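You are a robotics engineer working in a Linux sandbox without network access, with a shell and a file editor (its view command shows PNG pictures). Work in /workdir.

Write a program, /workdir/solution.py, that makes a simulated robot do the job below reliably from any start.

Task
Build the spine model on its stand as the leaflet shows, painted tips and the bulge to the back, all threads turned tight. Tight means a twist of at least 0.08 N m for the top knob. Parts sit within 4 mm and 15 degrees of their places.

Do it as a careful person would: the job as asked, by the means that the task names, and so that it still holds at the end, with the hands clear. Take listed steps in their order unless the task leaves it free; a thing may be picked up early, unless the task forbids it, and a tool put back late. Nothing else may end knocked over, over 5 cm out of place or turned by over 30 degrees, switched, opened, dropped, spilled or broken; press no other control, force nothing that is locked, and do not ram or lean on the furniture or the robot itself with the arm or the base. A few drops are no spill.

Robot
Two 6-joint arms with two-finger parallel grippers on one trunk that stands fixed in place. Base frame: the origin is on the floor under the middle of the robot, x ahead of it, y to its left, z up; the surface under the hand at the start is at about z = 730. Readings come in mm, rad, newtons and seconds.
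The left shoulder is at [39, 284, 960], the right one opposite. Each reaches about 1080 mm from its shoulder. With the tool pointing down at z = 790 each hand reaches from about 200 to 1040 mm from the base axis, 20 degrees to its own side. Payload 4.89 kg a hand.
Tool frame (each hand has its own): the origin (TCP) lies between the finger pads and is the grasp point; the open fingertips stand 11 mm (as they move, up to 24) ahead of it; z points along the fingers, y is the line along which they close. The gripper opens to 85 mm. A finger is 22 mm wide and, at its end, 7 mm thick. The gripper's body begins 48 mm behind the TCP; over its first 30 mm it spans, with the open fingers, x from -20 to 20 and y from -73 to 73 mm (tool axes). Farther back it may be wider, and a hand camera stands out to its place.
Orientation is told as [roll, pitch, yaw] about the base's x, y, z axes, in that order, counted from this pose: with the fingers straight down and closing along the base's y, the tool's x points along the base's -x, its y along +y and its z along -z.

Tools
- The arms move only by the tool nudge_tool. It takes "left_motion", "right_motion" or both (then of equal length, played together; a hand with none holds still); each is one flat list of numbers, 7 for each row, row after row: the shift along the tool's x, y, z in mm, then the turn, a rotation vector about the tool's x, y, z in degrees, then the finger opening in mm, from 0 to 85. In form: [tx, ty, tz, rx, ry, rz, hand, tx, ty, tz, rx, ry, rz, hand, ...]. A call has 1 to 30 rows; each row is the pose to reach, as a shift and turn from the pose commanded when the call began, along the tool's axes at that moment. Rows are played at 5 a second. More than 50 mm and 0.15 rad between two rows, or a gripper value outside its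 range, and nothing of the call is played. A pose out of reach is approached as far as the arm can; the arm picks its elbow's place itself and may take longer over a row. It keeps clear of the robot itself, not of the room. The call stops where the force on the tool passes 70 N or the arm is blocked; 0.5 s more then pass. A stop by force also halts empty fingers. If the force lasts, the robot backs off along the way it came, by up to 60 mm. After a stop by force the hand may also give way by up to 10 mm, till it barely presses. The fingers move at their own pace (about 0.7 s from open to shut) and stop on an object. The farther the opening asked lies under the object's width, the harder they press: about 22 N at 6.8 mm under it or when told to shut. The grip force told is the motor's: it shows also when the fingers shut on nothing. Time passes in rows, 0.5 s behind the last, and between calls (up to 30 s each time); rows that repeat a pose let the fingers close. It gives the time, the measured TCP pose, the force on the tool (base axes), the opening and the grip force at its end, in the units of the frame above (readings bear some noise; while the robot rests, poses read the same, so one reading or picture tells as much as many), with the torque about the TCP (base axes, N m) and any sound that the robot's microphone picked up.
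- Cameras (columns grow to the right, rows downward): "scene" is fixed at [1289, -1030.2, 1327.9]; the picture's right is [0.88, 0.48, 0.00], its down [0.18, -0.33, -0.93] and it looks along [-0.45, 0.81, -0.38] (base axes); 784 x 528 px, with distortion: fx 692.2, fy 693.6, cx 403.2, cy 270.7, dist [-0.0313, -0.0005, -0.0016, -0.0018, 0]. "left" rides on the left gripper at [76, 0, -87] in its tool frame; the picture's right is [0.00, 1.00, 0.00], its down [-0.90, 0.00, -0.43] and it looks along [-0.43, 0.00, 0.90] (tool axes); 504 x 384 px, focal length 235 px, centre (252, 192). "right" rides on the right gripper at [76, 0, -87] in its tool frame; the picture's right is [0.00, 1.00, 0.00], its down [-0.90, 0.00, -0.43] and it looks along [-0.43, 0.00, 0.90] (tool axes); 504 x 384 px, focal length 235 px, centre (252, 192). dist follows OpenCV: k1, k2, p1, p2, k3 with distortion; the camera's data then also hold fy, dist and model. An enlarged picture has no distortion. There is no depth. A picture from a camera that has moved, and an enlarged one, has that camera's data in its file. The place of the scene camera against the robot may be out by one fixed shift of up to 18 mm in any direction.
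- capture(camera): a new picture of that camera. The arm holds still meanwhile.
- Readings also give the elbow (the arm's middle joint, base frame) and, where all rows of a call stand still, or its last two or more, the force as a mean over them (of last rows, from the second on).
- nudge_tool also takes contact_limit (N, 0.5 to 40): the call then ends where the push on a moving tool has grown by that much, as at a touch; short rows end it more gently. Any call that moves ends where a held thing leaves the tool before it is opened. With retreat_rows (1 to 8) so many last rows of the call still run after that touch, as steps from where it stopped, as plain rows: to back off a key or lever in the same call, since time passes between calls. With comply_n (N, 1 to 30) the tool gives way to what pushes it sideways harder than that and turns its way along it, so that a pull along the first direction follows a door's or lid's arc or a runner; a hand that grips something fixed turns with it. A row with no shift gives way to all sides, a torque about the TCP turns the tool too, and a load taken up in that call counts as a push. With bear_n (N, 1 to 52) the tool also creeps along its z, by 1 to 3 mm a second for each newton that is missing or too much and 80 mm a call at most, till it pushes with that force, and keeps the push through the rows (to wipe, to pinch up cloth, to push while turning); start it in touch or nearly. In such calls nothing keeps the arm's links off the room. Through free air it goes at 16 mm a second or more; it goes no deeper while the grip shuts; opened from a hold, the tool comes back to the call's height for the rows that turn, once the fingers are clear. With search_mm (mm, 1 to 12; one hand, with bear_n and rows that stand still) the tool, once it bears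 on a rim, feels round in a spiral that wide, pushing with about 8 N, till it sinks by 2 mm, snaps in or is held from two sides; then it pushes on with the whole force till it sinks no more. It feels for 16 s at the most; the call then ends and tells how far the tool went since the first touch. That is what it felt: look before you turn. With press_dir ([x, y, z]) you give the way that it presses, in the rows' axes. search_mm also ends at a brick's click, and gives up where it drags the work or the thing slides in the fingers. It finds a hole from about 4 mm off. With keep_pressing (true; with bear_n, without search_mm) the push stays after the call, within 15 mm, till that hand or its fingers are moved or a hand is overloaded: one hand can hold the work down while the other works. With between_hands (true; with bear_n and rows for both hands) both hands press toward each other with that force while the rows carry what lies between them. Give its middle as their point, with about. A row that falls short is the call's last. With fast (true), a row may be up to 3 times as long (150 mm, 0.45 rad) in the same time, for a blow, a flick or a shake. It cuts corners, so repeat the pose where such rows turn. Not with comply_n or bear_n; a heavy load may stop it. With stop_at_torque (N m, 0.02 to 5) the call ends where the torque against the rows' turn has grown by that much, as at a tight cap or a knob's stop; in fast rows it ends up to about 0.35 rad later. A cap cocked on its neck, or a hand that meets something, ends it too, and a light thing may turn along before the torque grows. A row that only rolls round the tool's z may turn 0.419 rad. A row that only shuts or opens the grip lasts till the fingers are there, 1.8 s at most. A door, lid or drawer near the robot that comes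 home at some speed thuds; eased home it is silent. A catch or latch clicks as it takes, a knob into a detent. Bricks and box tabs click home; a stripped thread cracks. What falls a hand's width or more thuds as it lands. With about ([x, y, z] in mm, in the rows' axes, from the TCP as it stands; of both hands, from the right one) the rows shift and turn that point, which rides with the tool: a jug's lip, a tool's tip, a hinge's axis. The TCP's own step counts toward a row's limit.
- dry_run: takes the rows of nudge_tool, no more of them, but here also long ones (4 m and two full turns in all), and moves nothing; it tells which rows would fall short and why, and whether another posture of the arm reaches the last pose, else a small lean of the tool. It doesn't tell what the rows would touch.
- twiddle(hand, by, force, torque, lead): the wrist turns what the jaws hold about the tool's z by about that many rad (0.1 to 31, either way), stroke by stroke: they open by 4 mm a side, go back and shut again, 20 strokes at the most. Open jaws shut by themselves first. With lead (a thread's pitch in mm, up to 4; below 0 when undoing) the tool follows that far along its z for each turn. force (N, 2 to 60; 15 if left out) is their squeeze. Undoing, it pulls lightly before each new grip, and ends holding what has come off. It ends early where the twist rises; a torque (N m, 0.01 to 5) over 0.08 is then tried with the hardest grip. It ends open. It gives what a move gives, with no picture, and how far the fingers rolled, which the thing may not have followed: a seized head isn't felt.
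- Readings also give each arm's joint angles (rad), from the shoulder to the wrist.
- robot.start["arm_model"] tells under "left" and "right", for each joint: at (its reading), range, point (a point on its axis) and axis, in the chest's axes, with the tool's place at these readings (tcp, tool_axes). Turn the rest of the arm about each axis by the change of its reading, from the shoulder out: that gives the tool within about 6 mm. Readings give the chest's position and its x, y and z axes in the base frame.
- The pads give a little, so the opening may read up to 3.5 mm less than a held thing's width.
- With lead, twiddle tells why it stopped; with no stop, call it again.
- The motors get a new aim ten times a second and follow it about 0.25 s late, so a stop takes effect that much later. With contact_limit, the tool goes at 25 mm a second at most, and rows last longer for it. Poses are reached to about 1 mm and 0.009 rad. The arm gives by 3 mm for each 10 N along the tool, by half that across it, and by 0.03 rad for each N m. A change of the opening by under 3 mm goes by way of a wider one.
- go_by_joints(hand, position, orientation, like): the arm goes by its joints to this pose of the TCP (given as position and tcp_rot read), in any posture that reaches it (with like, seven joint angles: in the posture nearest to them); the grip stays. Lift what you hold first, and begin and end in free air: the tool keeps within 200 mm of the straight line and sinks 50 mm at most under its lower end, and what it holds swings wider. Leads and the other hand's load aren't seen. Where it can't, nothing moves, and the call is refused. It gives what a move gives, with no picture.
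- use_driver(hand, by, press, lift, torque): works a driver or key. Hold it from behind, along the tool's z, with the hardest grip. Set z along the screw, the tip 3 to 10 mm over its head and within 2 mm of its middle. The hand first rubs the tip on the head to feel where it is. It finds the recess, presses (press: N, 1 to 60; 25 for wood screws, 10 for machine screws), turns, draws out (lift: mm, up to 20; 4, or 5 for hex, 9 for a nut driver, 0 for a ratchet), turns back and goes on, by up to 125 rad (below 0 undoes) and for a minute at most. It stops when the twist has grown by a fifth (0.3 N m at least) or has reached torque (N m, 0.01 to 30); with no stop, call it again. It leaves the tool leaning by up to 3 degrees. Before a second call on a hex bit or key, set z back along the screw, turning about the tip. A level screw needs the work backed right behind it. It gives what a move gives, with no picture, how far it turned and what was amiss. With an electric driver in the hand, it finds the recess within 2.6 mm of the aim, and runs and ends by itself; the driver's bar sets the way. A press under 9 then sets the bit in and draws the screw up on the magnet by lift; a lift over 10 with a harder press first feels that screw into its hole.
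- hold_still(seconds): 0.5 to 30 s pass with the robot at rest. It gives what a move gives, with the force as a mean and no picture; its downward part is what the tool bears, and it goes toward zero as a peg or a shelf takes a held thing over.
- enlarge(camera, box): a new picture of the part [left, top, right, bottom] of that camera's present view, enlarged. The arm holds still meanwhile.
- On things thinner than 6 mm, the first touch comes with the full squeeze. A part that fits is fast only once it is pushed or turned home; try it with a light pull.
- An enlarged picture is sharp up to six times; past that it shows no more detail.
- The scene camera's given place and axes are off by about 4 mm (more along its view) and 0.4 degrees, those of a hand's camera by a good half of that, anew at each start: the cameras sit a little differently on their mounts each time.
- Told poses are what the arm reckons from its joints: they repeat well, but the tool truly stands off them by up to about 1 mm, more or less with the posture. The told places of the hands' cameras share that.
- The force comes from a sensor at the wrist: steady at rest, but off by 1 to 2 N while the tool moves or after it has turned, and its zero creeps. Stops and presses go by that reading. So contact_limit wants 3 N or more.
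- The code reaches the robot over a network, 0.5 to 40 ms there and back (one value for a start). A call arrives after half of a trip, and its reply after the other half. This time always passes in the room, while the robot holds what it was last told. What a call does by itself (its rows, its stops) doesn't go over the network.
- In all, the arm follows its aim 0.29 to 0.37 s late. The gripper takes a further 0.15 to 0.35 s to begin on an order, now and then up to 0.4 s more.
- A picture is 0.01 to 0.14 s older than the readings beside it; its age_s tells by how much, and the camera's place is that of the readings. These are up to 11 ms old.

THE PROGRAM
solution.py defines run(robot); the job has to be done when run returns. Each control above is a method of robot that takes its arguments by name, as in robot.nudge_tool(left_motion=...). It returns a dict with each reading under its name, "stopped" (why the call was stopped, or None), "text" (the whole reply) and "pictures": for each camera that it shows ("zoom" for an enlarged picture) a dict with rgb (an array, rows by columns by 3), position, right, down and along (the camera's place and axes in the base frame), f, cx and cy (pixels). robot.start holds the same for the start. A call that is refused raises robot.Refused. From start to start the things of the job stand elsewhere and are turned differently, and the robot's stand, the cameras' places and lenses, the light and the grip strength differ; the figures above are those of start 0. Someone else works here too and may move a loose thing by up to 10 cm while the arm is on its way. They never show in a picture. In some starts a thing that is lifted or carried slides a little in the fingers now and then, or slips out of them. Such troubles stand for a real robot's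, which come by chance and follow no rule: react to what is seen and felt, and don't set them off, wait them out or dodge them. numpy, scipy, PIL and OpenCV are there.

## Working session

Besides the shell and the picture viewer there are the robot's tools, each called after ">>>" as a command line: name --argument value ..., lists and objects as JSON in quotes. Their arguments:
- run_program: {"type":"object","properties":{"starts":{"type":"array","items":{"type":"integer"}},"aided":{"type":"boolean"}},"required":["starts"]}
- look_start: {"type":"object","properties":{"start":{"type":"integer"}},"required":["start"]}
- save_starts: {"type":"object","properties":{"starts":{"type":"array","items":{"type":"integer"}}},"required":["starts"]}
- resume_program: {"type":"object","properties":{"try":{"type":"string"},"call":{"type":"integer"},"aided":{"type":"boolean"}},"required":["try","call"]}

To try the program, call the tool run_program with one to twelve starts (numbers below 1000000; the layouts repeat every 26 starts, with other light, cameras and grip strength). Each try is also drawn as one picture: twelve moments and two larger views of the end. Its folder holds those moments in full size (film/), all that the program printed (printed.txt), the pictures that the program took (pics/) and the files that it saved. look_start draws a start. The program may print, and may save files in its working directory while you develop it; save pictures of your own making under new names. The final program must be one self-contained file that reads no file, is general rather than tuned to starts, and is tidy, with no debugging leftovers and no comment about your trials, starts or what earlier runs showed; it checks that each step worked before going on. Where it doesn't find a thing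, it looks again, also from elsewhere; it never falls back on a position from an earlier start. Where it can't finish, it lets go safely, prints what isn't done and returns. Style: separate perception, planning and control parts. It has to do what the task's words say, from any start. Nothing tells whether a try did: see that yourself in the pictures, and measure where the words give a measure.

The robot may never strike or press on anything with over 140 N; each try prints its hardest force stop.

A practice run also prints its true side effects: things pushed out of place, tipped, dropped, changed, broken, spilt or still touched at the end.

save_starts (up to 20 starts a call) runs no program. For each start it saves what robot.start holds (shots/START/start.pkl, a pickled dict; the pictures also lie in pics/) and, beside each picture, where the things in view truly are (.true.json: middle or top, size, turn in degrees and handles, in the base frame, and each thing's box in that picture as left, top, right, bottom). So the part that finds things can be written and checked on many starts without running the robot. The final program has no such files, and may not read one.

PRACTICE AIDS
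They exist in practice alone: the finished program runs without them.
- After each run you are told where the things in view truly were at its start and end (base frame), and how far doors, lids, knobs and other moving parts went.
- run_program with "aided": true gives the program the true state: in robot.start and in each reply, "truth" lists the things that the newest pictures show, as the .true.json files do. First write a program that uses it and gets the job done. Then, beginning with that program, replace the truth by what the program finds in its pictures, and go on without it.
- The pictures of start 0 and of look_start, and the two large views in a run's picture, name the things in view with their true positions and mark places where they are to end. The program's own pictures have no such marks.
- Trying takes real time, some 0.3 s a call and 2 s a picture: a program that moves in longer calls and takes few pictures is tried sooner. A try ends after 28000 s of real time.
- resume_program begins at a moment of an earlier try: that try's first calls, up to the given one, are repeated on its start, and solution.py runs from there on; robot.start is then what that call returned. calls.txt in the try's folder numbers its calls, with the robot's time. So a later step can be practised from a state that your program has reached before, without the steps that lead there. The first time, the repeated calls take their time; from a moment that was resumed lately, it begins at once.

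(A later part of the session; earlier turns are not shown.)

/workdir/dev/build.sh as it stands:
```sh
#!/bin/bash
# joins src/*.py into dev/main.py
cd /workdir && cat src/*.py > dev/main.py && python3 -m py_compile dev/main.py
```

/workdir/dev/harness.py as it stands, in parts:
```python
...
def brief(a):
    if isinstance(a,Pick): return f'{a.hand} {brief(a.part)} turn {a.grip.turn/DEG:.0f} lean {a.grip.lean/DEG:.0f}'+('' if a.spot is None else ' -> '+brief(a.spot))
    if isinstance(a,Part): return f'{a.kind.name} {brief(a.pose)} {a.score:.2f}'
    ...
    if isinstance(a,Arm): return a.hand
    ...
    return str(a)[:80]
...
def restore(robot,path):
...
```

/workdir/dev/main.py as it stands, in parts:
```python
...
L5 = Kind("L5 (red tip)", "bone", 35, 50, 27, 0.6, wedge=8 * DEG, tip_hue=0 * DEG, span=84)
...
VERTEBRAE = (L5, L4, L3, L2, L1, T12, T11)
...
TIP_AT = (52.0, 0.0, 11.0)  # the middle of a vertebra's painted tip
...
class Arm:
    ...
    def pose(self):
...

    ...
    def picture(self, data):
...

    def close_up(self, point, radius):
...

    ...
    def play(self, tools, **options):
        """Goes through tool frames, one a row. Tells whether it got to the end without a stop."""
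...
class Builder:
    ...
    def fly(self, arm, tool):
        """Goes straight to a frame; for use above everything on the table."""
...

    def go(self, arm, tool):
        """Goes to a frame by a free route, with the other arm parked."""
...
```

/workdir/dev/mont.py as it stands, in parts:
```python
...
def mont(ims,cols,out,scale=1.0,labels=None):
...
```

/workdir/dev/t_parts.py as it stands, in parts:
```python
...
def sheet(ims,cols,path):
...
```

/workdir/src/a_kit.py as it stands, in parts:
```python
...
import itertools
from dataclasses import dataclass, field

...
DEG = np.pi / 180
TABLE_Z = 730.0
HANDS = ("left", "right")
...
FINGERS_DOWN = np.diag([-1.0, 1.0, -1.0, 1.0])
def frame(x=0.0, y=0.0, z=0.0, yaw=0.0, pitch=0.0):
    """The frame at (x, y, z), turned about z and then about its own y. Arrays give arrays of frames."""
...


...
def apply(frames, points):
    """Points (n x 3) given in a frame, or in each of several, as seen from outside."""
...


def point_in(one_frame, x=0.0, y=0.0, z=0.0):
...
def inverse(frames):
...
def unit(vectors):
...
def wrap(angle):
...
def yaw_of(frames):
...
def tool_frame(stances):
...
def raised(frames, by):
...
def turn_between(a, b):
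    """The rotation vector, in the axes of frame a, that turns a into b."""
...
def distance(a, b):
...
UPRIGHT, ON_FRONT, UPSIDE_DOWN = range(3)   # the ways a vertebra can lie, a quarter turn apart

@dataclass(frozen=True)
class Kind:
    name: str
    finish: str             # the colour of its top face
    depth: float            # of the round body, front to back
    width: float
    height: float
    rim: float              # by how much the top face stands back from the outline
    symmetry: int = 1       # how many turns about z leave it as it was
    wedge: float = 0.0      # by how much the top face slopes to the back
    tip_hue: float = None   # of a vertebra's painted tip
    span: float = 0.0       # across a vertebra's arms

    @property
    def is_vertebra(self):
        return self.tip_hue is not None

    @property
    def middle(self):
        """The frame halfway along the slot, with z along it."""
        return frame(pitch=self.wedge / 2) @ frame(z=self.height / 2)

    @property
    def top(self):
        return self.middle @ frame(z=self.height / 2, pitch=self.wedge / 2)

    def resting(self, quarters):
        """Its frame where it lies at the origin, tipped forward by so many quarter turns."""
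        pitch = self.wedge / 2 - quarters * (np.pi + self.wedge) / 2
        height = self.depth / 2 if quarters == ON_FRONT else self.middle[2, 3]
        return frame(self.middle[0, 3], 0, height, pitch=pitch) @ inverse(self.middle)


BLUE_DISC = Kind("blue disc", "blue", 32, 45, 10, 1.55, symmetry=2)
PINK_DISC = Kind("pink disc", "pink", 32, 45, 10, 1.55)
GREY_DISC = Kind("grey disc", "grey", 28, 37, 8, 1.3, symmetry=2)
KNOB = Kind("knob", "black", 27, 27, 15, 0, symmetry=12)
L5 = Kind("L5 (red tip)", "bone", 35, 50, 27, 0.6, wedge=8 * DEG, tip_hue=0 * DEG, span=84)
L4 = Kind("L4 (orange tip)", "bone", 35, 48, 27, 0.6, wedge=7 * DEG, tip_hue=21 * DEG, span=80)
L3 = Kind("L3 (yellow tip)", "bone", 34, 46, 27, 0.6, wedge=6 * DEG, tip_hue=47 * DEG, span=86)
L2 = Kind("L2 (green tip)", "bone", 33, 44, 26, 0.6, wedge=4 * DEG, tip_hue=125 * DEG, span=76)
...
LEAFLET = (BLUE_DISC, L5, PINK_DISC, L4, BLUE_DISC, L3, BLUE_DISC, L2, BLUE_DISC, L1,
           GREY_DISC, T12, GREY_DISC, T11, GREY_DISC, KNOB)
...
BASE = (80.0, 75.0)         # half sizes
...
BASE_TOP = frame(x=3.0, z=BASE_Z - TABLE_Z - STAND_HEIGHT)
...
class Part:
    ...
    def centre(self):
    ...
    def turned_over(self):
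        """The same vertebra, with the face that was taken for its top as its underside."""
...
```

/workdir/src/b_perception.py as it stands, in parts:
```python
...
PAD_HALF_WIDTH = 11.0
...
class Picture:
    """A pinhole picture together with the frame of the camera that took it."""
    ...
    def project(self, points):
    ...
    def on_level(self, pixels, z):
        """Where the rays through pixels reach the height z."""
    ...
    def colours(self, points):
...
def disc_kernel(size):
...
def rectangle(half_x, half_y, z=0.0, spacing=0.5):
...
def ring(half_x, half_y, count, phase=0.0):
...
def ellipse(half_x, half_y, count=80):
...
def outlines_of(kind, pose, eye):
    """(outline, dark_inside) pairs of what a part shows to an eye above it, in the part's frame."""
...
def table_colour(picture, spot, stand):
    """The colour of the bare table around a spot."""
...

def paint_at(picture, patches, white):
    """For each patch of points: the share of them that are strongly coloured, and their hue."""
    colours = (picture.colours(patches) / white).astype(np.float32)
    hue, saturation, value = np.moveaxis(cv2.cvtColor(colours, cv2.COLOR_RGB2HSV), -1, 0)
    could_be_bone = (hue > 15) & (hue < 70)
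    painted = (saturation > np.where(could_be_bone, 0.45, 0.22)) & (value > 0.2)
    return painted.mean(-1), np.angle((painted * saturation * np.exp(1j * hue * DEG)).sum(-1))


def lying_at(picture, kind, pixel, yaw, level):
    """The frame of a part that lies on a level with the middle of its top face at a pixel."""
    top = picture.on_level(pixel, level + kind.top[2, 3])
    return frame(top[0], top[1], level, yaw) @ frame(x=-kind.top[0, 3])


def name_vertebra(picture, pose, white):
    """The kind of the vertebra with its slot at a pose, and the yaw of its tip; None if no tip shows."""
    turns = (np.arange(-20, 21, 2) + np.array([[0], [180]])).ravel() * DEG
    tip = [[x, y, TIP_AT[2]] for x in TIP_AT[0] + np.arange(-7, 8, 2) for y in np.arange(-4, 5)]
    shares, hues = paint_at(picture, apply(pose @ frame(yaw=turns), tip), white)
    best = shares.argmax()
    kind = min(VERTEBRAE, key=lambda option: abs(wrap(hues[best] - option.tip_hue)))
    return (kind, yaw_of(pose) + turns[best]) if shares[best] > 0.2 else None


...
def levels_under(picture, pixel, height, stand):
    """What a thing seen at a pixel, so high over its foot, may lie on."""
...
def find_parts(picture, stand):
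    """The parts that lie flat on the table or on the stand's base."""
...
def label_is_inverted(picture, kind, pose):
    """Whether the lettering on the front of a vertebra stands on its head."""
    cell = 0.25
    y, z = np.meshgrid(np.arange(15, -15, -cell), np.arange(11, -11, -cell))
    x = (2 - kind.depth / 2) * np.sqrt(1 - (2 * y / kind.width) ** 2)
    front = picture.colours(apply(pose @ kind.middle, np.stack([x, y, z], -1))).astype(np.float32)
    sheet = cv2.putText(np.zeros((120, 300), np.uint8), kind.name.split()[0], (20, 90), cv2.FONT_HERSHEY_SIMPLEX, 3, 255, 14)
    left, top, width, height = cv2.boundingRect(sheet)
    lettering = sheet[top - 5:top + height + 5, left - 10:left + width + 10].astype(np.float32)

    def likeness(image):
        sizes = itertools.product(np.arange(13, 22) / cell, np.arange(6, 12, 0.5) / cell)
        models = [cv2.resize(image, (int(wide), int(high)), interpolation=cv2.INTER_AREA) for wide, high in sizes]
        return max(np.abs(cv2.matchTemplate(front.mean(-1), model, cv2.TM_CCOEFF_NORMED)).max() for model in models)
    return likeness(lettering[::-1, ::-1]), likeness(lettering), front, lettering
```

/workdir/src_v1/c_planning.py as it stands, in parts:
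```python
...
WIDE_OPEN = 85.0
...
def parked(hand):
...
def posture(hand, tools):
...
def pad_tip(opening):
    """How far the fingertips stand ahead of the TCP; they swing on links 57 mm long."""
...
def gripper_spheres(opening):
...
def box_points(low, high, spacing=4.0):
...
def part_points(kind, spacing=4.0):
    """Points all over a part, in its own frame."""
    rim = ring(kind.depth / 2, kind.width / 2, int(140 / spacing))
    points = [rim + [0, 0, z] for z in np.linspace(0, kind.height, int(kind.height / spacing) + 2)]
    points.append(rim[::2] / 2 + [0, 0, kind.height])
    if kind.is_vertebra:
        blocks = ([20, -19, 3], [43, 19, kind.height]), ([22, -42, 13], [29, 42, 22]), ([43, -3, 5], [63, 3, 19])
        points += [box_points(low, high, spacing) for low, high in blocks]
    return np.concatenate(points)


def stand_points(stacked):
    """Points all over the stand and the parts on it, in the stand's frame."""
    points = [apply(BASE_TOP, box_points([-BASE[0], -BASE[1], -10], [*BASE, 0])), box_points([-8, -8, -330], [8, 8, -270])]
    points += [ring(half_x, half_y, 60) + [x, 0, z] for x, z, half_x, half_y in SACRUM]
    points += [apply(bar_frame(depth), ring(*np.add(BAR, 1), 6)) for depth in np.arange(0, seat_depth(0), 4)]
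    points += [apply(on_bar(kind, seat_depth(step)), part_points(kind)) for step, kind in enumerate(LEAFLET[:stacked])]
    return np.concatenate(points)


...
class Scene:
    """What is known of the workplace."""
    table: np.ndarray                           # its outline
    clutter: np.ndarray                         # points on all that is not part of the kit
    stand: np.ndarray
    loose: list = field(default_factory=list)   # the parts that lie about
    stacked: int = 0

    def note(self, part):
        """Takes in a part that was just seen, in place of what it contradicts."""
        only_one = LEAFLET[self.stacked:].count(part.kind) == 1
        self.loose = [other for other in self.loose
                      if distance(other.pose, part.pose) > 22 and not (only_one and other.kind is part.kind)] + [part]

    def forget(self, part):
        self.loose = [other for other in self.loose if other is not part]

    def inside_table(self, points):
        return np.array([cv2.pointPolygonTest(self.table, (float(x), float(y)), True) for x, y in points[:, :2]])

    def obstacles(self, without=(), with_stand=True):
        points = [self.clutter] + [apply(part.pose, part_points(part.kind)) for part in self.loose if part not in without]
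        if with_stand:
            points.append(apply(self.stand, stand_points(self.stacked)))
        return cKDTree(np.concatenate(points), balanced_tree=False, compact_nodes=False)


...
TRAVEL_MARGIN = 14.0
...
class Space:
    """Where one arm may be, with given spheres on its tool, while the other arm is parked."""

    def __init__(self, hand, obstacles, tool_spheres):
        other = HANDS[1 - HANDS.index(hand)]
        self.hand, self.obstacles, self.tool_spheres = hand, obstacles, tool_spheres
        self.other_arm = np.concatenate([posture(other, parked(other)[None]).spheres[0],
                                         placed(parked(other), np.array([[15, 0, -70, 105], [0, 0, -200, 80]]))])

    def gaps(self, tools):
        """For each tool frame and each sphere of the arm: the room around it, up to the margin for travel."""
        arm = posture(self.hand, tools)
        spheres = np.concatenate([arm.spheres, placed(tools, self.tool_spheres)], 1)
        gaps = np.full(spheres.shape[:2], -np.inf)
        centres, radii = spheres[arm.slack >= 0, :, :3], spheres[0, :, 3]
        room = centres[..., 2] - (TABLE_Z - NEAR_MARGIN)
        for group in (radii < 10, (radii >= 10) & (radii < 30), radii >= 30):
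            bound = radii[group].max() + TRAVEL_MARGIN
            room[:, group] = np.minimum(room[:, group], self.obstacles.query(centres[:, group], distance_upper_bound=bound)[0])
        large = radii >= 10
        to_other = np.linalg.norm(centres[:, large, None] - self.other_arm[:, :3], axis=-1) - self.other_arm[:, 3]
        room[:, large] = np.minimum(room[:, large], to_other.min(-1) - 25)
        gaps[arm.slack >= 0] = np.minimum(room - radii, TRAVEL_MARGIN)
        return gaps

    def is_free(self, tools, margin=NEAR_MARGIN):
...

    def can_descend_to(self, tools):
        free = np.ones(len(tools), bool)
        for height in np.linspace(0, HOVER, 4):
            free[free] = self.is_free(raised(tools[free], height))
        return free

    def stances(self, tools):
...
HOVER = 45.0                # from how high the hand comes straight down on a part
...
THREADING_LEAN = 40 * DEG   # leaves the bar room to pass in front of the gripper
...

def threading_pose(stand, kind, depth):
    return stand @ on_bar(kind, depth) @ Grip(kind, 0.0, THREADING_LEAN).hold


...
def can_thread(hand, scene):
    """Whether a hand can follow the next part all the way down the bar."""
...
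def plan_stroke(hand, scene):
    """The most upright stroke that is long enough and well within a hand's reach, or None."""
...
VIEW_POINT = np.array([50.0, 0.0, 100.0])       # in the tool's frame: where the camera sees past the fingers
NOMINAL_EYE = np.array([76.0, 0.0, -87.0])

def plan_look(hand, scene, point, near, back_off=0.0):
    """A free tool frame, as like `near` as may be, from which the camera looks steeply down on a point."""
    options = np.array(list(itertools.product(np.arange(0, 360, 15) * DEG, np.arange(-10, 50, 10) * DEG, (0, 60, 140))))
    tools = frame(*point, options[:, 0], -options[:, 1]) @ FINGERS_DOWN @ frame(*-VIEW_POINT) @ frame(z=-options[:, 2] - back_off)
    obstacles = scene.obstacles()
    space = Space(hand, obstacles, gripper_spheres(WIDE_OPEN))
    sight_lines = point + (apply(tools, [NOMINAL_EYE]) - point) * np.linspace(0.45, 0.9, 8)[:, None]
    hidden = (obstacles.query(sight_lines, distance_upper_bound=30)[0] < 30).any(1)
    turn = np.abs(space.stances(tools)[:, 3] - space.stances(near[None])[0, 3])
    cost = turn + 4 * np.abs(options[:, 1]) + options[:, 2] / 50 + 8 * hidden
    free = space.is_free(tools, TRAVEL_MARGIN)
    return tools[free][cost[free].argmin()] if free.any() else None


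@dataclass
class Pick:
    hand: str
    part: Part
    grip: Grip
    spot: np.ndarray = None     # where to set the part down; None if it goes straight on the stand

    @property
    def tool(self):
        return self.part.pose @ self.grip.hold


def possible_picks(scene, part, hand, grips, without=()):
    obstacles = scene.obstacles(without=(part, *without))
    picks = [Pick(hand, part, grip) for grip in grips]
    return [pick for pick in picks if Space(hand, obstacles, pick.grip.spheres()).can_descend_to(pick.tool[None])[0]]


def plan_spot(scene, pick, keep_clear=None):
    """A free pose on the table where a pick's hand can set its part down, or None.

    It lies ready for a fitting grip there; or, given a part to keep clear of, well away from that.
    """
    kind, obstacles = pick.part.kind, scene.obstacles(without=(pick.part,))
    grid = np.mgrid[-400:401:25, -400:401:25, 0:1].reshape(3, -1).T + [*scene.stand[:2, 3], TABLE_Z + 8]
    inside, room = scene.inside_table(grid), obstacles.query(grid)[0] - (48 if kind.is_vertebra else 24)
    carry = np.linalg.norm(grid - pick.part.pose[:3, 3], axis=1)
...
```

```bash
cd /workdir && python3 - <<'E'
p='src/b_perception.py';s=open(p).read()
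i=s.index('    sheet = cv2.putText')
s=s[:i].replace('''np.stack([x, y, z], -1))).astype(np.float32)''','''np.stack([x, y, z], -1))).mean(-1).astype(np.float32)''')+'''    sheet = np.zeros((130, 320), np.uint8)
    cv2.putText(sheet, kind.name.split()[0], (20, 100), cv2.FONT_HERSHEY_COMPLEX, 3, 255, 12)
    left, top, width, height = cv2.boundingRect(sheet)
    lettering = sheet[top - 5:top + height + 5, left - 10:left + width + 10].astype(np.float32)

    def likeness(image):
        sizes = itertools.product(np.arange(14, 22.5, 0.75) / cell, np.arange(6, 11.5, 0.5) / cell)
        models = [cv2.resize(image, (int(wide), int(high)), interpolation=cv2.INTER_AREA) for wide, high in sizes]
        return max(np.abs(cv2.matchTemplate(front, model, cv2.TM_CCOEFF_NORMED)).max() for model in models)
    return likeness(lettering[::-1, ::-1]) > likeness(lettering) + 0.04
'''
open(p,'w').write(s)

p='src/c_planning.py';s=open(p).read()
def rep(a,b):
    global s
    assert s.count(a)==1,(s.count(a),a)
    s=s.replace(a,b)
rep('''        blocks = ([20, -19, 3], [43, 19, kind.height]), ([22, -42, 13], [29, 42, 22]), ([43, -3, 5], [63, 3, 19])
''','''        blocks = [([20, -19, 3], [43, 19, kind.height]), ([43, -3, 5], [63, 3, 19]),
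                  ([22, -kind.span / 2, 13], [29, kind.span / 2, 22])]
''')
rep('''    points = [apply(BASE_TOP, box_points([-BASE[0], -BASE[1], -10], [*BASE, 0])), box_points([-8, -8, -330], [8, 8, -270])]
''','''    base = np.concatenate([box_points([-BASE[0], -BASE[1], -10], [*BASE, -3]), rectangle(*BASE, spacing=4)[0]])
    points = [apply(BASE_TOP, base), box_points([-8, -8, -330], [8, 8, -270])]
''')
rep('''    stacked: int = 0

    def note(self, part):
        """Takes in a part that was just seen, in place of what it contradicts."""
        only_one = LEAFLET[self.stacked:].count(part.kind) == 1
        self.loose = [other for other in self.loose
                      if distance(other.pose, part.pose) > 22 and not (only_one and other.kind is part.kind)] + [part]
''','''    overturned: set = field(default_factory=set)    # the vertebrae known to lie upside down
    failed_grips: list = field(default_factory=list)    # tool frames in which a part could not be taken
    stacked: int = 0

    def note(self, part):
        """Takes in a part that was just seen, in place of what it contradicts. Gives it as it is now known."""
        if part.kind in self.overturned and part.quarters == UPRIGHT:
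            part = part.turned_over()
        wanted = LEAFLET[self.stacked:].count(part.kind)
        if wanted:
            self.loose = [other for other in self.loose if distance(other.pose, part.pose) > 22
                          and (wanted > 1 or other.kind is not part.kind)] + [part]
        return part

    def has_failed(self, tool):
        return any(distance(tool, failed) < 6 and np.linalg.norm(turn_between(tool, failed)) < 20 * DEG
                   for failed in self.failed_grips)
''')
rep('''    """Where one arm may be, with given spheres on its tool, while the other arm is parked."""

    def __init__(self, hand, obstacles, tool_spheres):
        other = HANDS[1 - HANDS.index(hand)]
        self.hand, self.obstacles, self.tool_spheres = hand, obstacles, tool_spheres
''','''    """Where one arm may be, with given spheres on its tool, while the other arm is parked.

    Spheres and obstacles are drawn generously; a leeway takes some of that back.
    """

    def __init__(self, hand, obstacles, tool_spheres, leeway=0.0):
        other = HANDS[1 - HANDS.index(hand)]
        self.hand, self.obstacles, self.tool_spheres, self.leeway = hand, obstacles, tool_spheres, leeway
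''')
rep('''            bound = radii[group].max() + TRAVEL_MARGIN
            room[:, group] = np.minimum(room[:, group], self.obstacles.query(centres[:, group], distance_upper_bound=bound)[0])
''','''            nearest = self.obstacles.query(centres[:, group], distance_upper_bound=radii[group].max() + TRAVEL_MARGIN)[0]
            room[:, group] = np.minimum(room[:, group], nearest + np.minimum(self.leeway, radii[group] - 1.5))
''')
rep('''    def can_descend_to(self, tools):
        free = np.ones(len(tools), bool)
        for height in np.linspace(0, HOVER, 4):
            free[free] = self.is_free(raised(tools[free], height))
        return free
''','''    def can_come_to(self, poses, grip):
        """For each pose of a part: whether the hand can come into a grip on it, and lift it."""
        tools = poses @ grip.hold
        free = self.is_free(grip.backed_off(tools))
        for height in np.linspace(0, HOVER, 4):
            free[free] = self.is_free(raised(tools[free], height))
        return free
''')
i=s.index('@dataclass(frozen=True)\nclass Grip:');j=s.index('def threading_pose(')
s=s[:i]+'''@dataclass(frozen=True)
class Grip:
    """A grip by the sides of a part's round body, told for the part as it rests in one way."""
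    kind: Kind
    turn: float             # the tool's heading against the part's
    lean: float
    quarters: int = UPRIGHT

    @property
    def width(self):
        return float(np.hypot(self.kind.width * np.cos(self.turn), self.kind.depth * np.sin(self.turn)))

    @property
    def opening(self):
        return self.width + 14

    @property
    def awkwardness(self):
        return 3 * abs(self.lean) + (0 if self.kind is KNOB else 3 * abs(np.sin(2 * self.turn)))

    @property
    def hold(self):
        """The tool's frame in the part's: pads just clear of the table and centred on the part's side.

        On a vertebra that stands on its front, they also stay clear of its arms and of the face they point to.
        """
        kind = self.kind
        clearance = 3.5 if kind is KNOB else 1.0 if self.quarters == UPRIGHT else 2.0
        lean, toward = abs(self.lean) + 1e-6, 1 if self.lean >= 0 else -1
        if self.quarters == ON_FRONT:
            corner = -8.0
        else:
            rise = kind.height / 2 - clearance
            behind = rise * np.tan(lean)
            corner = (behind - min(rise / np.tan(lean), 2 * PAD_HALF_WIDTH / np.cos(lean) - behind)) / 2
        lowest_corner = frame(yaw=self.turn) @ tool_frame([toward * corner, 0, clearance, 0, self.lean])
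        return inverse(kind.resting(self.quarters)) @ lowest_corner @ frame(-toward * PAD_HALF_WIDTH, 0, -pad_tip(self.width))

    def backed_off(self, tools, by=HOVER):
        """Where the open hand comes from and goes to."""
        return tools @ frame(z=-by) if self.quarters == ON_FRONT else raised(tools, by)

    def spheres(self, loaded=False):
        """The gripper about to take the part, or with the part in it."""
        if not loaded:
            return gripper_spheres(self.opening)
        load = np.insert(apply(inverse(self.hold), part_points(self.kind, 14)), 3, 3.0, 1)
        return np.concatenate([gripper_spheres(self.width), load])


def fitting_grips(kind, hand, scene):
    """The grips in which a hand can put an upright part on the stand."""
    if kind is KNOB:
        stroke = plan_stroke(hand, scene)
        return [] if stroke is None else [Grip(kind, turn * 30 * DEG, stroke.lean) for turn in range(12)]
    if not can_thread(hand, scene):
        return []
    return [Grip(kind, turn * np.pi, THREADING_LEAN) for turn in range(kind.symmetry)]


def righting_grips(kind, quarters):
    """The grips in which a fallen vertebra can be set down a quarter turn nearer to upright."""
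    lean = 45 * DEG if quarters == ON_FRONT else -45 * DEG
    return [Grip(kind, 0.0, lean, ON_FRONT), Grip(kind, np.pi, -lean, ON_FRONT)]


def onward_grips(kind, quarters, hand, scene):
    return fitting_grips(kind, hand, scene) if quarters == UPRIGHT else righting_grips(kind, quarters)


def shifting_grips(part):
    """The grips in which a part can be moved across the table; none meets a bulge or a vertebra's arms."""
    kind = part.kind
    if part.quarters == ON_FRONT:
        return righting_grips(kind, ON_FRONT) + righting_grips(kind, UPSIDE_DOWN)
    turns = (-15, 0, 15) if kind.is_vertebra else (-30, 0, 30) if kind is PINK_DISC else range(0, 180, 30)
    grips = [Grip(kind, (turn + half) * DEG, lean * DEG, part.quarters)
             for lean in (0, 15, -15, 30, -30, 40, -40, 48) for turn in turns for half in (0, 180)]
    return [grip for grip in grips if not (kind.is_vertebra and grip.hold[0, 2] < -np.sin(32 * DEG))]


'''+s[j:]
i=s.index('def plan_look(')
s=s[:i]+'''def plan_look(hand, scene, point, near, back_off=0.0):
    """A free tool frame, as like `near` as may be, from which the camera looks steeply down on a point."""
    heading, lean, farther = np.array(list(itertools.product(
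        np.arange(0, 360, 15) * DEG, np.arange(-10, 50, 10) * DEG, (0, 60, 140)))).T
    seen_at = VIEW_POINT + np.outer(farther + back_off, unit(VIEW_POINT - NOMINAL_EYE))
    tools = frame(*point, heading, -lean) @ FINGERS_DOWN @ frame(*-seen_at.T)
    obstacles = scene.obstacles()
    space = Space(hand, obstacles, gripper_spheres(WIDE_OPEN))
    sight_lines = point + unit(apply(tools, [NOMINAL_EYE]) - point) * np.arange(85, 180 + back_off, 15)[:, None]
    hidden = (obstacles.query(sight_lines, distance_upper_bound=30)[0] < 30).any(1)
    turn = np.abs(space.stances(tools)[:, 3] - space.stances(near[None])[0, 3])
    cost = turn + 4 * np.abs(lean) + farther / 50 + 8 * hidden
    free = space.is_free(tools, TRAVEL_MARGIN)
    return tools[free][cost[free].argmin()] if free.any() else None


def places_to_search(scene, first):
    """Points all over the table, those nearest to a given one first."""
    grid = np.mgrid[-675:676:150, -675:676:150, 0:1].reshape(3, -1).T + [*scene.stand[:2, 3], TABLE_Z]
    return sorted(grid[scene.inside_table(grid) > -20], key=lambda point: np.linalg.norm(point - first))


@dataclass
class Pick:
    hand: str
    part: Part
    grip: Grip
    leeway: float = 0.0
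    spot: np.ndarray = None     # where to set the part down; None if it goes straight on the stand

    @property
    def tool(self):
        return self.part.pose @ self.grip.hold


def possible_picks(scene, part, hand, grips, leeway=0.0, without=()):
    obstacles = scene.obstacles(without=(part, *without))
    return [Pick(hand, part, grip, leeway) for grip in grips if not scene.has_failed(part.pose @ grip.hold)
            and Space(hand, obstacles, grip.spheres(), leeway).can_come_to(part.pose[None], grip)[0]]


def updated_pick(scene, pick, part):
    """The same pick of a part that has been seen anew; None if it is no longer possible."""
    period = 2 * np.pi / part.kind.symmetry
    part.pose = part.pose @ frame(yaw=period * round((yaw_of(pick.part.pose) - yaw_of(part.pose)) / period))
    is_possible = part.quarters == pick.part.quarters and possible_picks(scene, part, pick.hand, [pick.grip], pick.leeway + 2)
    return replace(pick, part=part) if is_possible else None


def plan_spot(scene, pick, quarters, away_from=None):
    """A free pose on the table where a pick's hand can set its part down to rest in a given way, or None.

    There it lies ready for an onward grip; or, given points to be away from, just well away from those.
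    """
    kind, obstacles = pick.part.kind, scene.obstacles(without=(pick.part,))
    grid = np.mgrid[-400:401:25, -400:401:25, 0:1].reshape(3, -1).T + [*scene.stand[:2, 3], TABLE_Z + 8]
    inside, room = scene.inside_table(grid), obstacles.query(grid)[0] - (48 if kind.is_vertebra else 24)
    cost = np.linalg.norm(grid - pick.part.centre, axis=1) / 4 - 3 * np.minimum(room, 50) - np.minimum(inside, 160)
    usable = np.flatnonzero((inside > 70) & (room > 10))
    if away_from is None:
        onward = [(hand, grip) for hand in HANDS for grip in onward_grips(kind, quarters, hand, scene)]
    else:
        onward = [(pick.hand, pick.grip)]
        usable = usable[[all(np.linalg.norm(place - point) > 150 for point in away_from) for place in grid[usable]]]
    resting = kind.resting(quarters)
    resting = frame(x=-Part(kind, resting).centre[0]) @ resting
    for some in np.array_split(usable[np.argsort(cost[usable])], max(1, len(usable) // 12)):
        poses = frame(grid[some, :1], grid[some, 1:2], TABLE_Z, np.arange(0, 360, 20) * DEG).reshape(-1, 4, 4) @ resting
        poses = poses[is_roomy(obstacles, pick.hand, pick.grip, poses)]
        poses = poses[np.any([np.zeros(len(poses))] + [is_roomy(obstacles, *option, poses) for option in onward], 0)]
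        if len(poses):
            turn = np.abs(posture(pick.hand, poses @ pick.grip.hold).heading - posture(pick.hand, pick.tool[None]).heading)
            return poses[np.argmin(turn + 2 * np.abs(wrap(yaw_of(poses) - yaw_of(scene.stand))))]
    return None


def is_roomy(obstacles, hand, grip, poses):
    """For each pose of a part: whether a hand can grip it there with room and reach to spare."""
    spheres = grip.spheres()
    spheres[spheres[:, 3] >= 10, 3] += 6
    return Space(hand, obstacles, spheres).can_come_to(poses, grip) & (posture(hand, poses @ grip.hold).slack > 15)


def first_with_spot(scene, picks, quarters_back=0, away_from=None):
    """The easiest of some picks for which there is a spot to set the part down, or None."""
    for pick in sorted(picks, key=lambda option: effort(option) + option.grip.awkwardness)[:8]:
        pick.spot = plan_spot(scene, pick, pick.part.quarters - quarters_back, away_from)
        if pick.spot is not None:
            return pick
    return None


def shifting_picks(scene, parts, leeway, without=()):
    return [pick for hand in HANDS for part in parts
            for pick in possible_picks(scene, part, hand, shifting_grips(part), leeway, without)]


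def plan_onward(scene, parts, leeway):
    """How one of some like parts can be taken to the stand, or else be righted or moved to a better spot."""
    kind, quarters = parts[0].kind, parts[0].quarters
    picks = [pick for hand in HANDS for grips in [onward_grips(kind, quarters, hand, scene)]
             for part in parts for pick in possible_picks(scene, part, hand, grips, leeway)]
    if picks and quarters == UPRIGHT:
        return min(picks, key=lambda pick: effort(pick) + abs(wrap(yaw_of(pick.tool) - yaw_of(scene.stand))))
    return first_with_spot(scene, picks, 1) or first_with_spot(scene, shifting_picks(scene, parts, leeway))


def plan_clearing(scene, parts, leeway):
    """How a neighbour that keeps the hands from one of some parts can be moved away."""
    for part in parts:
        near = sorted((other for other in scene.loose if other is not part and distance(other.pose, part.pose) < 200),
                      key=lambda other: distance(other.pose, part.pose))
        for some in [[other] for other in near] + [near]:
            if shifting_picks(scene, [part], leeway, without=some):
                for other in some:
                    pick = first_with_spot(scene, shifting_picks(scene, [other], leeway), away_from=[part.centre])
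                    if pick is not None:
                        return pick
    return None


def plan_pick(scene, parts):
    """The next pick on the way to putting one of some like parts on the stand. None if there is no way."""
    options = (plan(scene, parts, leeway) for leeway in (0.0, 7.0) for plan in (plan_onward, plan_clearing))
    return next(filter(None, options), None)


def effort(pick):
    """Grows as the arm nears the end of its reach, and as the hand turns round."""
    arm = posture(pick.hand, pick.tool[None])
    return max(0.0, 1 - arm.slack[0] / 40) + 0.2 * abs(arm.heading[0])
'''
open(p,'w').write(s)
p='src/a_kit.py';s=open(p).read()
rep('import dataclass, field','import dataclass, field, replace')
open(p,'w').write(s)
E
bash dev/build.sh; cat > dev/x_look.py <<'E'
import sys; sys.path.insert(0,'/workdir/dev')
from harness import *
def run(robot):
    R,b=restore(robot,'015_start2/state88.pkl');sc=b.scene;sc.overturned=set();sc.failed_grips=[]
    arm=b.arms['left'];pics=[];pt=np.array([650,105,760.])
    for h,back in((0,0),(90,0),(-70,0),(0,170)):
        v=plan_look('left',sc,pt,tool_frame([650,105,850,h*DEG,0]),back)
        b.go(arm,v);arm.play([arm.aim]);p=arm.close_up(pt,62 if not back else 150)
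        pics.append((dict(rgb=p.rgb,f=p.focal,cx=p.centre[0]+.5,cy=p.centre[1]+.5),p.camera))
    for t,pt in (([600,150,850,0,30*DEG],pt),([650,130,850,-90*DEG,35*DEG],pt),([560,50,770,-10*DEG,40*DEG],np.array([547,46,741.]))):
        b.go(arm,tool_frame(t));arm.play([arm.aim]);p=arm.close_up(pt,50)
        pics.append((dict(rgb=p.rgb,f=p.focal,cx=p.centre[0]+.5,cy=p.centre[1]+.5),p.camera))
    pickle.dump(pics,open('front.pkl','wb'))
    b.go(arm,parked('left'))
    try: b.fly(arm,tool_frame([1150,430,1150,0,0]))
    except Setback as e: print(e,arm.reading['stopped'],arm.reading['text'][:600])
    arm.play([arm.aim@frame(x=40)]);print(arm.pose[:3,3])
E
echo "import sys; sys.path.insert(0,'/workdir/dev'); from x_look import run" > solution.py
```

```text
(no output)
```

>>> resume_program --try "016_start2" --call 279

```text
start 2: the program ran to its end; ended at 490 s after 27 calls; force stops 0; side effects: sp t12 on the floor; picture: runs/017_start2/film.png
truly, at the start (base frame, mm): large disc middle [646.0, -158.0, 735.0], turned 148.0 degrees; red marked vertebra middle [603.0, 142.0, 745.0], turned 84.0 degrees; bulging disc middle [881.0, -56.0, 735.0], turned -38.0 degrees; orange marked vertebra middle [436.0, 99.0, 745.0], turned 111.0 degrees; large disc middle [944.0, -131.0, 735.0], turned 62.0 degrees; yellow marked vertebra middle [596.0, -54.0, 744.0], turned -45.0 degrees; large disc middle [767.0, -199.0, 735.0], turned 16.0 degrees; green marked vertebra middle [655.0, 378.0, 744.0], turned -100.0 degrees; large disc middle [847.0, -161.0, 735.0], turned -151.0 degrees; teal marked vertebra middle [739.0, 254.0, 743.0], turned 72.0 degrees; small disc middle [1006.0, -44.0, 734.0], turned 99.0 degrees; blue marked vertebra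 middle [540.0, 33.0, 742.0], turned 50.0 degrees; small disc middle [840.0, 123.0, 734.0], turned 161.0 degrees; purple marked vertebra middle [501.0, 197.0, 741.0], turned -34.0 degrees; small disc middle [695.0, -237.0, 734.0], turned 152.0 degrees; top knob middle [884.0, -222.0, 737.0], turned -167.0 degrees
truly, at the end (base frame, mm): large disc middle [672.0, -81.0, 735.0], turned 103.0 degrees; red marked vertebra middle [650.0, 105.0, 769.0], turned -180.0 degrees; bulging disc middle [877.0, -37.0, 735.0], turned -32.0 degrees; orange marked vertebra middle [564.0, 157.0, 740.0], turned 162.0 degrees; large disc middle [828.0, -74.0, 735.0], turned 166.0 degrees; yellow marked vertebra middle [606.0, -102.0, 740.0], turned -32.0 degrees; large disc middle [681.0, -39.0, 742.0], turned -53.0 degrees; green marked vertebra middle [668.0, 145.0, 744.0], turned 124.0 degrees; large disc middle [779.0, -82.0, 750.0], turned 174.0 degrees; teal marked vertebra middle [848.0, 88.0, 743.0], turned 78.0 degrees; small disc middle [886.0, 0.0, 734.0], turned 146.0 degrees; blue marked vertebra middle [162.0, -410.0, 12.0], turned -105.0 degrees; small disc middle [840.0, 127.0, 734.0], turned 172.0 degrees; purple marked vertebra middle [547.0, 46.0, 741.0], turned 170.0 degrees; small disc middle [723.0, -147.0, 734.0], turned 117.0 degrees; top knob middle [772.0, -89.0, 738.0], turned -111.0 degrees
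the left arm was held up on its way None t: 489.3
left_position: [866.5, 429.9, 1147.4]
left_tcp_rot: [0.002, -0.002, 0.0]
left_force: [0.9, -0.4, -1.9]
left_moment: [0.02, 0.15, 0.02]
left_gripper_width: 51.2
left_grip_force: 0.0
left_joint angles: [-0.178, 1.004, 0.0, 0.03, 1.035, 1.573, -0.178]
left_elbow: [414.1, 477.2, 1188.0]
left hand out of reach, approached as far as the arm can: row 12 (row 12: joint 3 at its end (1 is at the shoulder); short by 31.0 mm and 0.0 rad)
right_position: [450.1, -429.9, 1150.4]
right_tcp_rot: [-0.004, 0.0, 0.002]
right_force: [0.5, -2.4, 2.1]
right_moment: [0.32, 0.11, 0.07]
right_gripper_width: 
[ 826.8  430.3 1147.5]
```

```bash
cd /workdir && cat > dev/t_front.py <<'E'
import sys; sys.path.insert(0,'/workdir/dev')
from harness import *
from mont import mont
P=[Picture(*x) for x in pickle.load(open('runs/017_start2/front.pkl','rb'))]
mont([p.rgb[...,::-1].copy() for p in P],3,'view/a.png',0.85)
E
python3 dev/t_front.py
```

```text
(no output)
```

View /workdir/view/a.png

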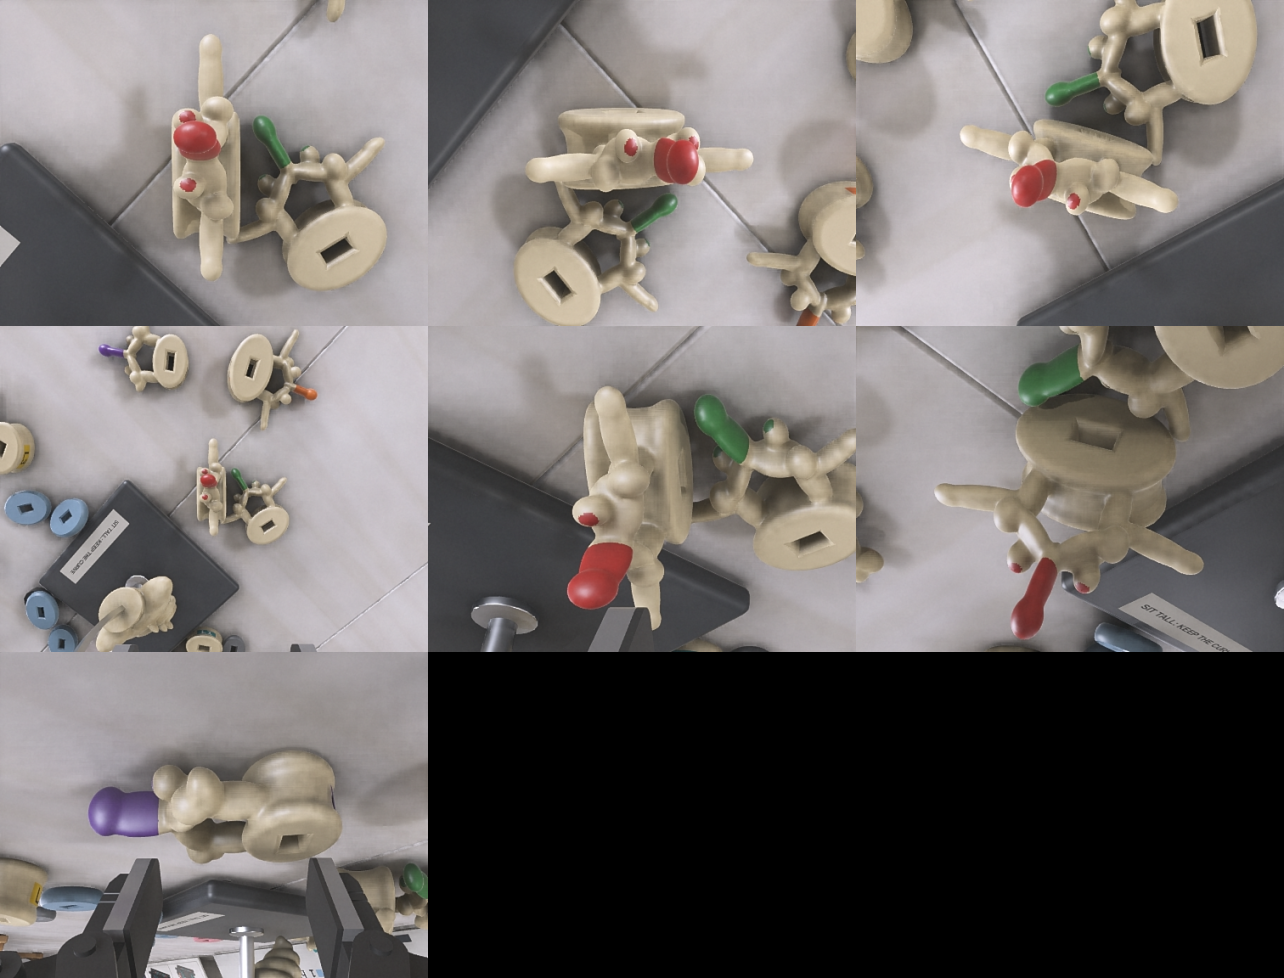

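```bash
cd /workdir && cat >> dev/t_front.py <<'E'
def tri(obs):
    A=np.zeros((3,3));b=np.zeros(3)
    for k,(x,y) in obs.items():
        p=P[k];px=np.array([x-428*(k%3),y-326*(k//3)])/.85
        d=unit(p.on_level(px,730)-p.eye);M=np.eye(3)-np.outer(d,d);A+=M;b+=M@p.eye
    return np.linalg.solve(A,b)
pts=dict(tip=tri({0:(195,135),1:(683,160),2:(1026,187),4:(592,590),5:(1026,622)}),
 a=tri({0:(210,44),1:(744,158),2:(970,134),4:(609,398),5:(943,492)}),b=tri({0:(210,270),1:(537,170),2:(1168,201),5:(1193,564)}),
 sup=tri({0:(217,110),4:(626,480),5:(1006,505)}),inf=tri({0:(187,187),1:(630,145),2:(1075,200),5:(1085,579)}))
pose=frame(650,108,730,-90*DEG)@L5.resting(1)
ev=[(P[5],*o) for o in outlines_of(L5,pose,P[5].eye)]+[(P[k],apply(f,ellipse(17,24.5))[:,list(range(0,22))+list(range(58,80))],0) for k in(0,1,2) for f in (np.eye(4),L5.top)]
ev=[(p,apply(L5.resting(1),o),d) for p,o,d in ev]
f,s=fit(ev,frame(650,108,730,-90*DEG),[6,6,0,8*DEG],1.0);print(brief(f),s);pose=f@L5.resting(1)
for n,x in pts.items(): print(n,x,apply(inverse(pose),[x]),apply(inverse(pose@L5.middle),[x]))
T=find_parts(P[3],frame(750.5,20.7,1074,45*DEG));print([brief(t) for t in T])
t=[x for x in T if x.kind is T11][0]
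for o in ({3:(106,350),6:(108,811)},{3:(135,334),6:(203,782)},{3:(133,391),6:(203,848)}): print(apply(inverse(t.pose@T11.middle),[tri(o)]))
E
python3 dev/t_front.py
```

```text
[657.7 103.5 730. ] -88 0.2796856349599816
tip [638.25 100.01 803.23] [[ 56.39 -19.57   7.62]] [[ 55.73 -19.57  -1.96]]
a [612.27 104.28 761.42] [[ 15.05 -45.42  15.57]] [[ 13.92 -45.42   3.08]]
b [684.36 104.61 787.1 ] [[40.53 26.65 11.96]] [[39.6  26.65  1.26]]
sup [632.2  106.57 770.37] [[ 24.09 -25.43  16.63]] [[ 22.87 -25.43   4.77]]
inf [654.52  96.97 787.59] [[40.55 -3.41  5.19]] [[40.09 -3.41 -5.49]]
['blue disc [787.4 -90.  730. ] 88 0.55', 'blue disc [672.3 -81.7 730. ] 14 0.59', 'blue disc [680.5 -43.7 730. ] 37 0.55', 'T11 (purple tip) [550.6  67.5 730. ] -100 0.59', 'L4 (orange tip) [555.9 133.6 730. ] 72 0.59', 'L2 (green tip) [686.3 156.7 730. ] -147 0.61']
[[53.98  0.96 -1.69]]
[[ 27.55 -14.43  -1.11]]
[[28.17 26.81  1.53]]
```

```bash
cd /workdir && python3 - <<'E'
p='src/b_perception.py';s=open(p).read()
def rep(a,b):
    global s
    assert s.count(a)==1,(s.count(a),a)
    s=s.replace(a,b)
i=s.index('def paint_at(');j=s.index('def lying_at(')
s=s[:i]+'''def paint_in(colours, white):
    """How strongly each pixel is painted (0 for bone and for greys), and its hue."""
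    hue, saturation, value = np.moveaxis(cv2.cvtColor((colours / white).astype(np.float32), cv2.COLOR_RGB2HSV), -1, 0)
    could_be_bone = (hue > 15) & (hue < 70)
    return saturation * (saturation > np.where(could_be_bone, 0.45, 0.22)) * (value > 0.2), hue * DEG


def vertebra_painted(strengths, hues):
    hue = np.angle((strengths * np.exp(1j * hues)).sum())
    return min(VERTEBRAE, key=lambda kind: abs(wrap(hue - kind.tip_hue)))


'''+s[j:]
rep('''    shares, hues = paint_at(picture, apply(pose @ frame(yaw=turns), tip), white)
    best = shares.argmax()
    kind = min(VERTEBRAE, key=lambda option: abs(wrap(hues[best] - option.tip_hue)))
    return (kind, yaw_of(pose) + turns[best]) if shares[best] > 0.2 else None
''','''    strengths, hues = paint_in(picture.colours(apply(pose @ frame(yaw=turns), tip)), white)
    shares = (strengths > 0).mean(-1)
    best = shares.argmax()
    return (vertebra_painted(strengths[best], hues[best]), yaw_of(pose) + turns[best]) if shares[best] > 0.2 else None
''')
s+='''

def silhouette(picture, kind, middle, window):
    """Masks, within a window of a picture, of a vertebra's bone, of its paint and of a band around it."""
    corner = [window[1].start, window[0].start]
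    bone, paint = np.zeros((2, *picture.rgb[window].shape[:2]), np.uint8)
    millimetre = picture.focal / np.linalg.norm(point_in(middle, x=35) - picture.eye)

    def pixels(points):
        return np.round(16 * (picture.project(apply(middle, points)) - corner)).astype(np.int32)

    rims = [ring(kind.depth / 2, kind.width / 2, 20) + [0, 0, z] for z in (-kind.height / 2, kind.height / 2)]
    cv2.fillConvexPoly(bone, cv2.convexHull(pixels(np.concatenate(rims))), 1, shift=4)
    for mask, course, thickness in ((bone, [[28, kind.span / 2 - 4, 2], [22, 0, 2], [28, 4 - kind.span / 2, 2]], 7),
                                    (bone, [[30, 16, 4], [40, 0, -2], [30, -16, 4]], 11),
                                    (paint, [[47, 0, -1], [57, 0, -2]], 10)):
        cv2.polylines(mask, [pixels(course)], False, 1, max(1, round(thickness * millimetre) - 1), shift=4)
    whole = bone | paint
    return bone > paint, paint > 0, cv2.dilate(whole, np.ones((2 * round(3 * millimetre) + 1,) * 2)) > whole


def fit_upended(picture, kind, tip, level, stand):
    """A vertebra that stands on its front, perhaps rolled to one side, with its painted tip at a point."""
    white = table_colour(picture, picture.on_level(picture.project(tip), TABLE_Z), stand)
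    reach = picture.project(tip + list(itertools.product((-65, 65), (-65, 65), (-75, -20))))
    window = tuple(slice(max(0, int(low)), max(1, int(high))) for low, high in zip(reach.min(0), reach.max(0)))[::-1]
    red, green, blue = np.moveaxis(picture.log[window] - np.log(white + 25), -1, 0)
    strengths, hues = paint_in(picture.rgb[window], white)
    is_paint = (strengths > 0) & (np.abs(wrap(hues - kind.tip_hue)) < 15 * DEG)
    is_bone = (green - blue > 0.06) & (np.abs(red - green - 0.04) < 0.09)

    def footing(x, y, yaw, roll):
        return frame(tip[0] + x, tip[1] + y, level, yaw) @ frame(-2, -TIP_AT[0] * np.sin(roll)) @ kind.resting(ON_FRONT)

    def support(trial):
        bone, paint, band = silhouette(picture, kind, footing(*trial) @ kind.middle @ frame(yaw=trial[3]), window)
        return sum(weight * (seen & mask).sum() / max(mask.sum(), 1)
                   for weight, seen, mask in ((0.8, is_bone, bone), (0.2, is_paint, paint), (-0.6, is_bone, band)))

    def refined(trial):
        for scale in (3, 3, 2, 2, 1, 1, 0.5):
            for step in scale * np.diag([1, 1, 2 * DEG, 2 * DEG]):
                trial = max((trial, trial + step, trial - step), key=support)
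        return trial

    guess = max(np.array(list(itertools.product([0], [0], range(0, 360, 10), (-20, 0, 20)))) * DEG, key=support)
    best = max(refined(guess), refined(guess * [1, 1, 1, -1] + [0, 0, np.pi, 0]), key=support)
    return Part(kind, footing(*best), support(best))


def find_upended(picture, kind, stand):
    """The vertebra of a kind, if a picture shows it standing on its front; as a list."""
    strengths, hues = paint_in(picture.rgb, table_colour(picture, picture.on_level(picture.size / 2, TABLE_Z), stand))
    _, labels, stats, centres = cv2.connectedComponentsWithStats(cv2.erode((strengths > 0).astype(np.uint8), disc_kernel(3)))
    found, height = [], kind.depth / 2 + TIP_AT[0]
    for label, (area, pixel) in enumerate(zip(stats[:, cv2.CC_STAT_AREA], centres)):
        for level in levels_under(picture, pixel, height, stand):
            tip = picture.on_level(pixel, level + height)
            is_tip_sized = 25 < area * (np.linalg.norm(tip - picture.eye) / picture.focal) ** 2 < 400
            if is_tip_sized and vertebra_painted(strengths[labels == label], hues[labels == label]) is kind:
                found.append(fit_upended(picture, kind, tip, level, stand))
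    return sorted((part for part in found if part.score > 0.0), key=lambda part: part.score)[-1:]
'''
open(p,'w').write(s)
E
bash dev/build.sh; cat > dev/t_front.py <<'E'
import sys; sys.path.insert(0,'/workdir/dev')
from harness import *
from mont import mont
P=[Picture(*x) for x in pickle.load(open('runs/017_start2/front.pkl','rb'))]
stand=frame(750.5,20.7,1074,45*DEG);ims=[]
for p in P[:6]:
    im=p.rgb[...,::-1].copy();t=time.time()
    for k in VERTEBRAE:
        for f in find_upended(p,k,stand):
            print(brief(f),end=' | ')
            for u in p.project(apply(f.pose,part_points(k,7))): cv2.circle(im,tuple(int(x) for x in u),1,(255,0,0) if k is L5 else (0,0,0),-1)
    ims.append(im);print(round(time.time()-t,1))
mont(ims,3,'view/a.png',0.85)
E
python3 dev/t_front.py
```

```text
L5 (red tip) [658.7  88.9 747.5] -90 0.78 | L2 (green tip) [653.   94.5 746.5] -134 0.46 | 0.6
L5 (red tip) [659.   88.2 747.5] -90 0.75 | L2 (green tip) [657.   91.7 746.5] -126 0.48 | 0.5
L5 (red tip) [657.3  89.8 747.5] -90 0.83 | L2 (green tip) [673.3 109.9 746.5] 45 0.50 | 0.5
L5 (red tip) [657.6  88.5 747.5] -90 0.76 | L4 (orange tip) [571.2 148.  747.5] -42 0.53 | L3 (yellow tip) [597.1 -76.9 747. ] 161 0.58 | L2 (green tip) [662.5  99.4 746.5] -112 0.44 | T11 (purple tip) [565.1  45.  744.5] -16 0.49 | 0.6
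L5 (red tip) [663.5  89.3 747.5] -91 0.69 | L2 (green tip) [620.4 116.2 746.5] 35 0.14 | 0.5
L5 (red tip) [658.2  88.9 747.5] -89 0.77 | L2 (green tip) [675.4 174.  746.5] -71 0.76 | T12 (blue tip) [673.6  79.6 745. ] 23 0.40 | 0.7
```

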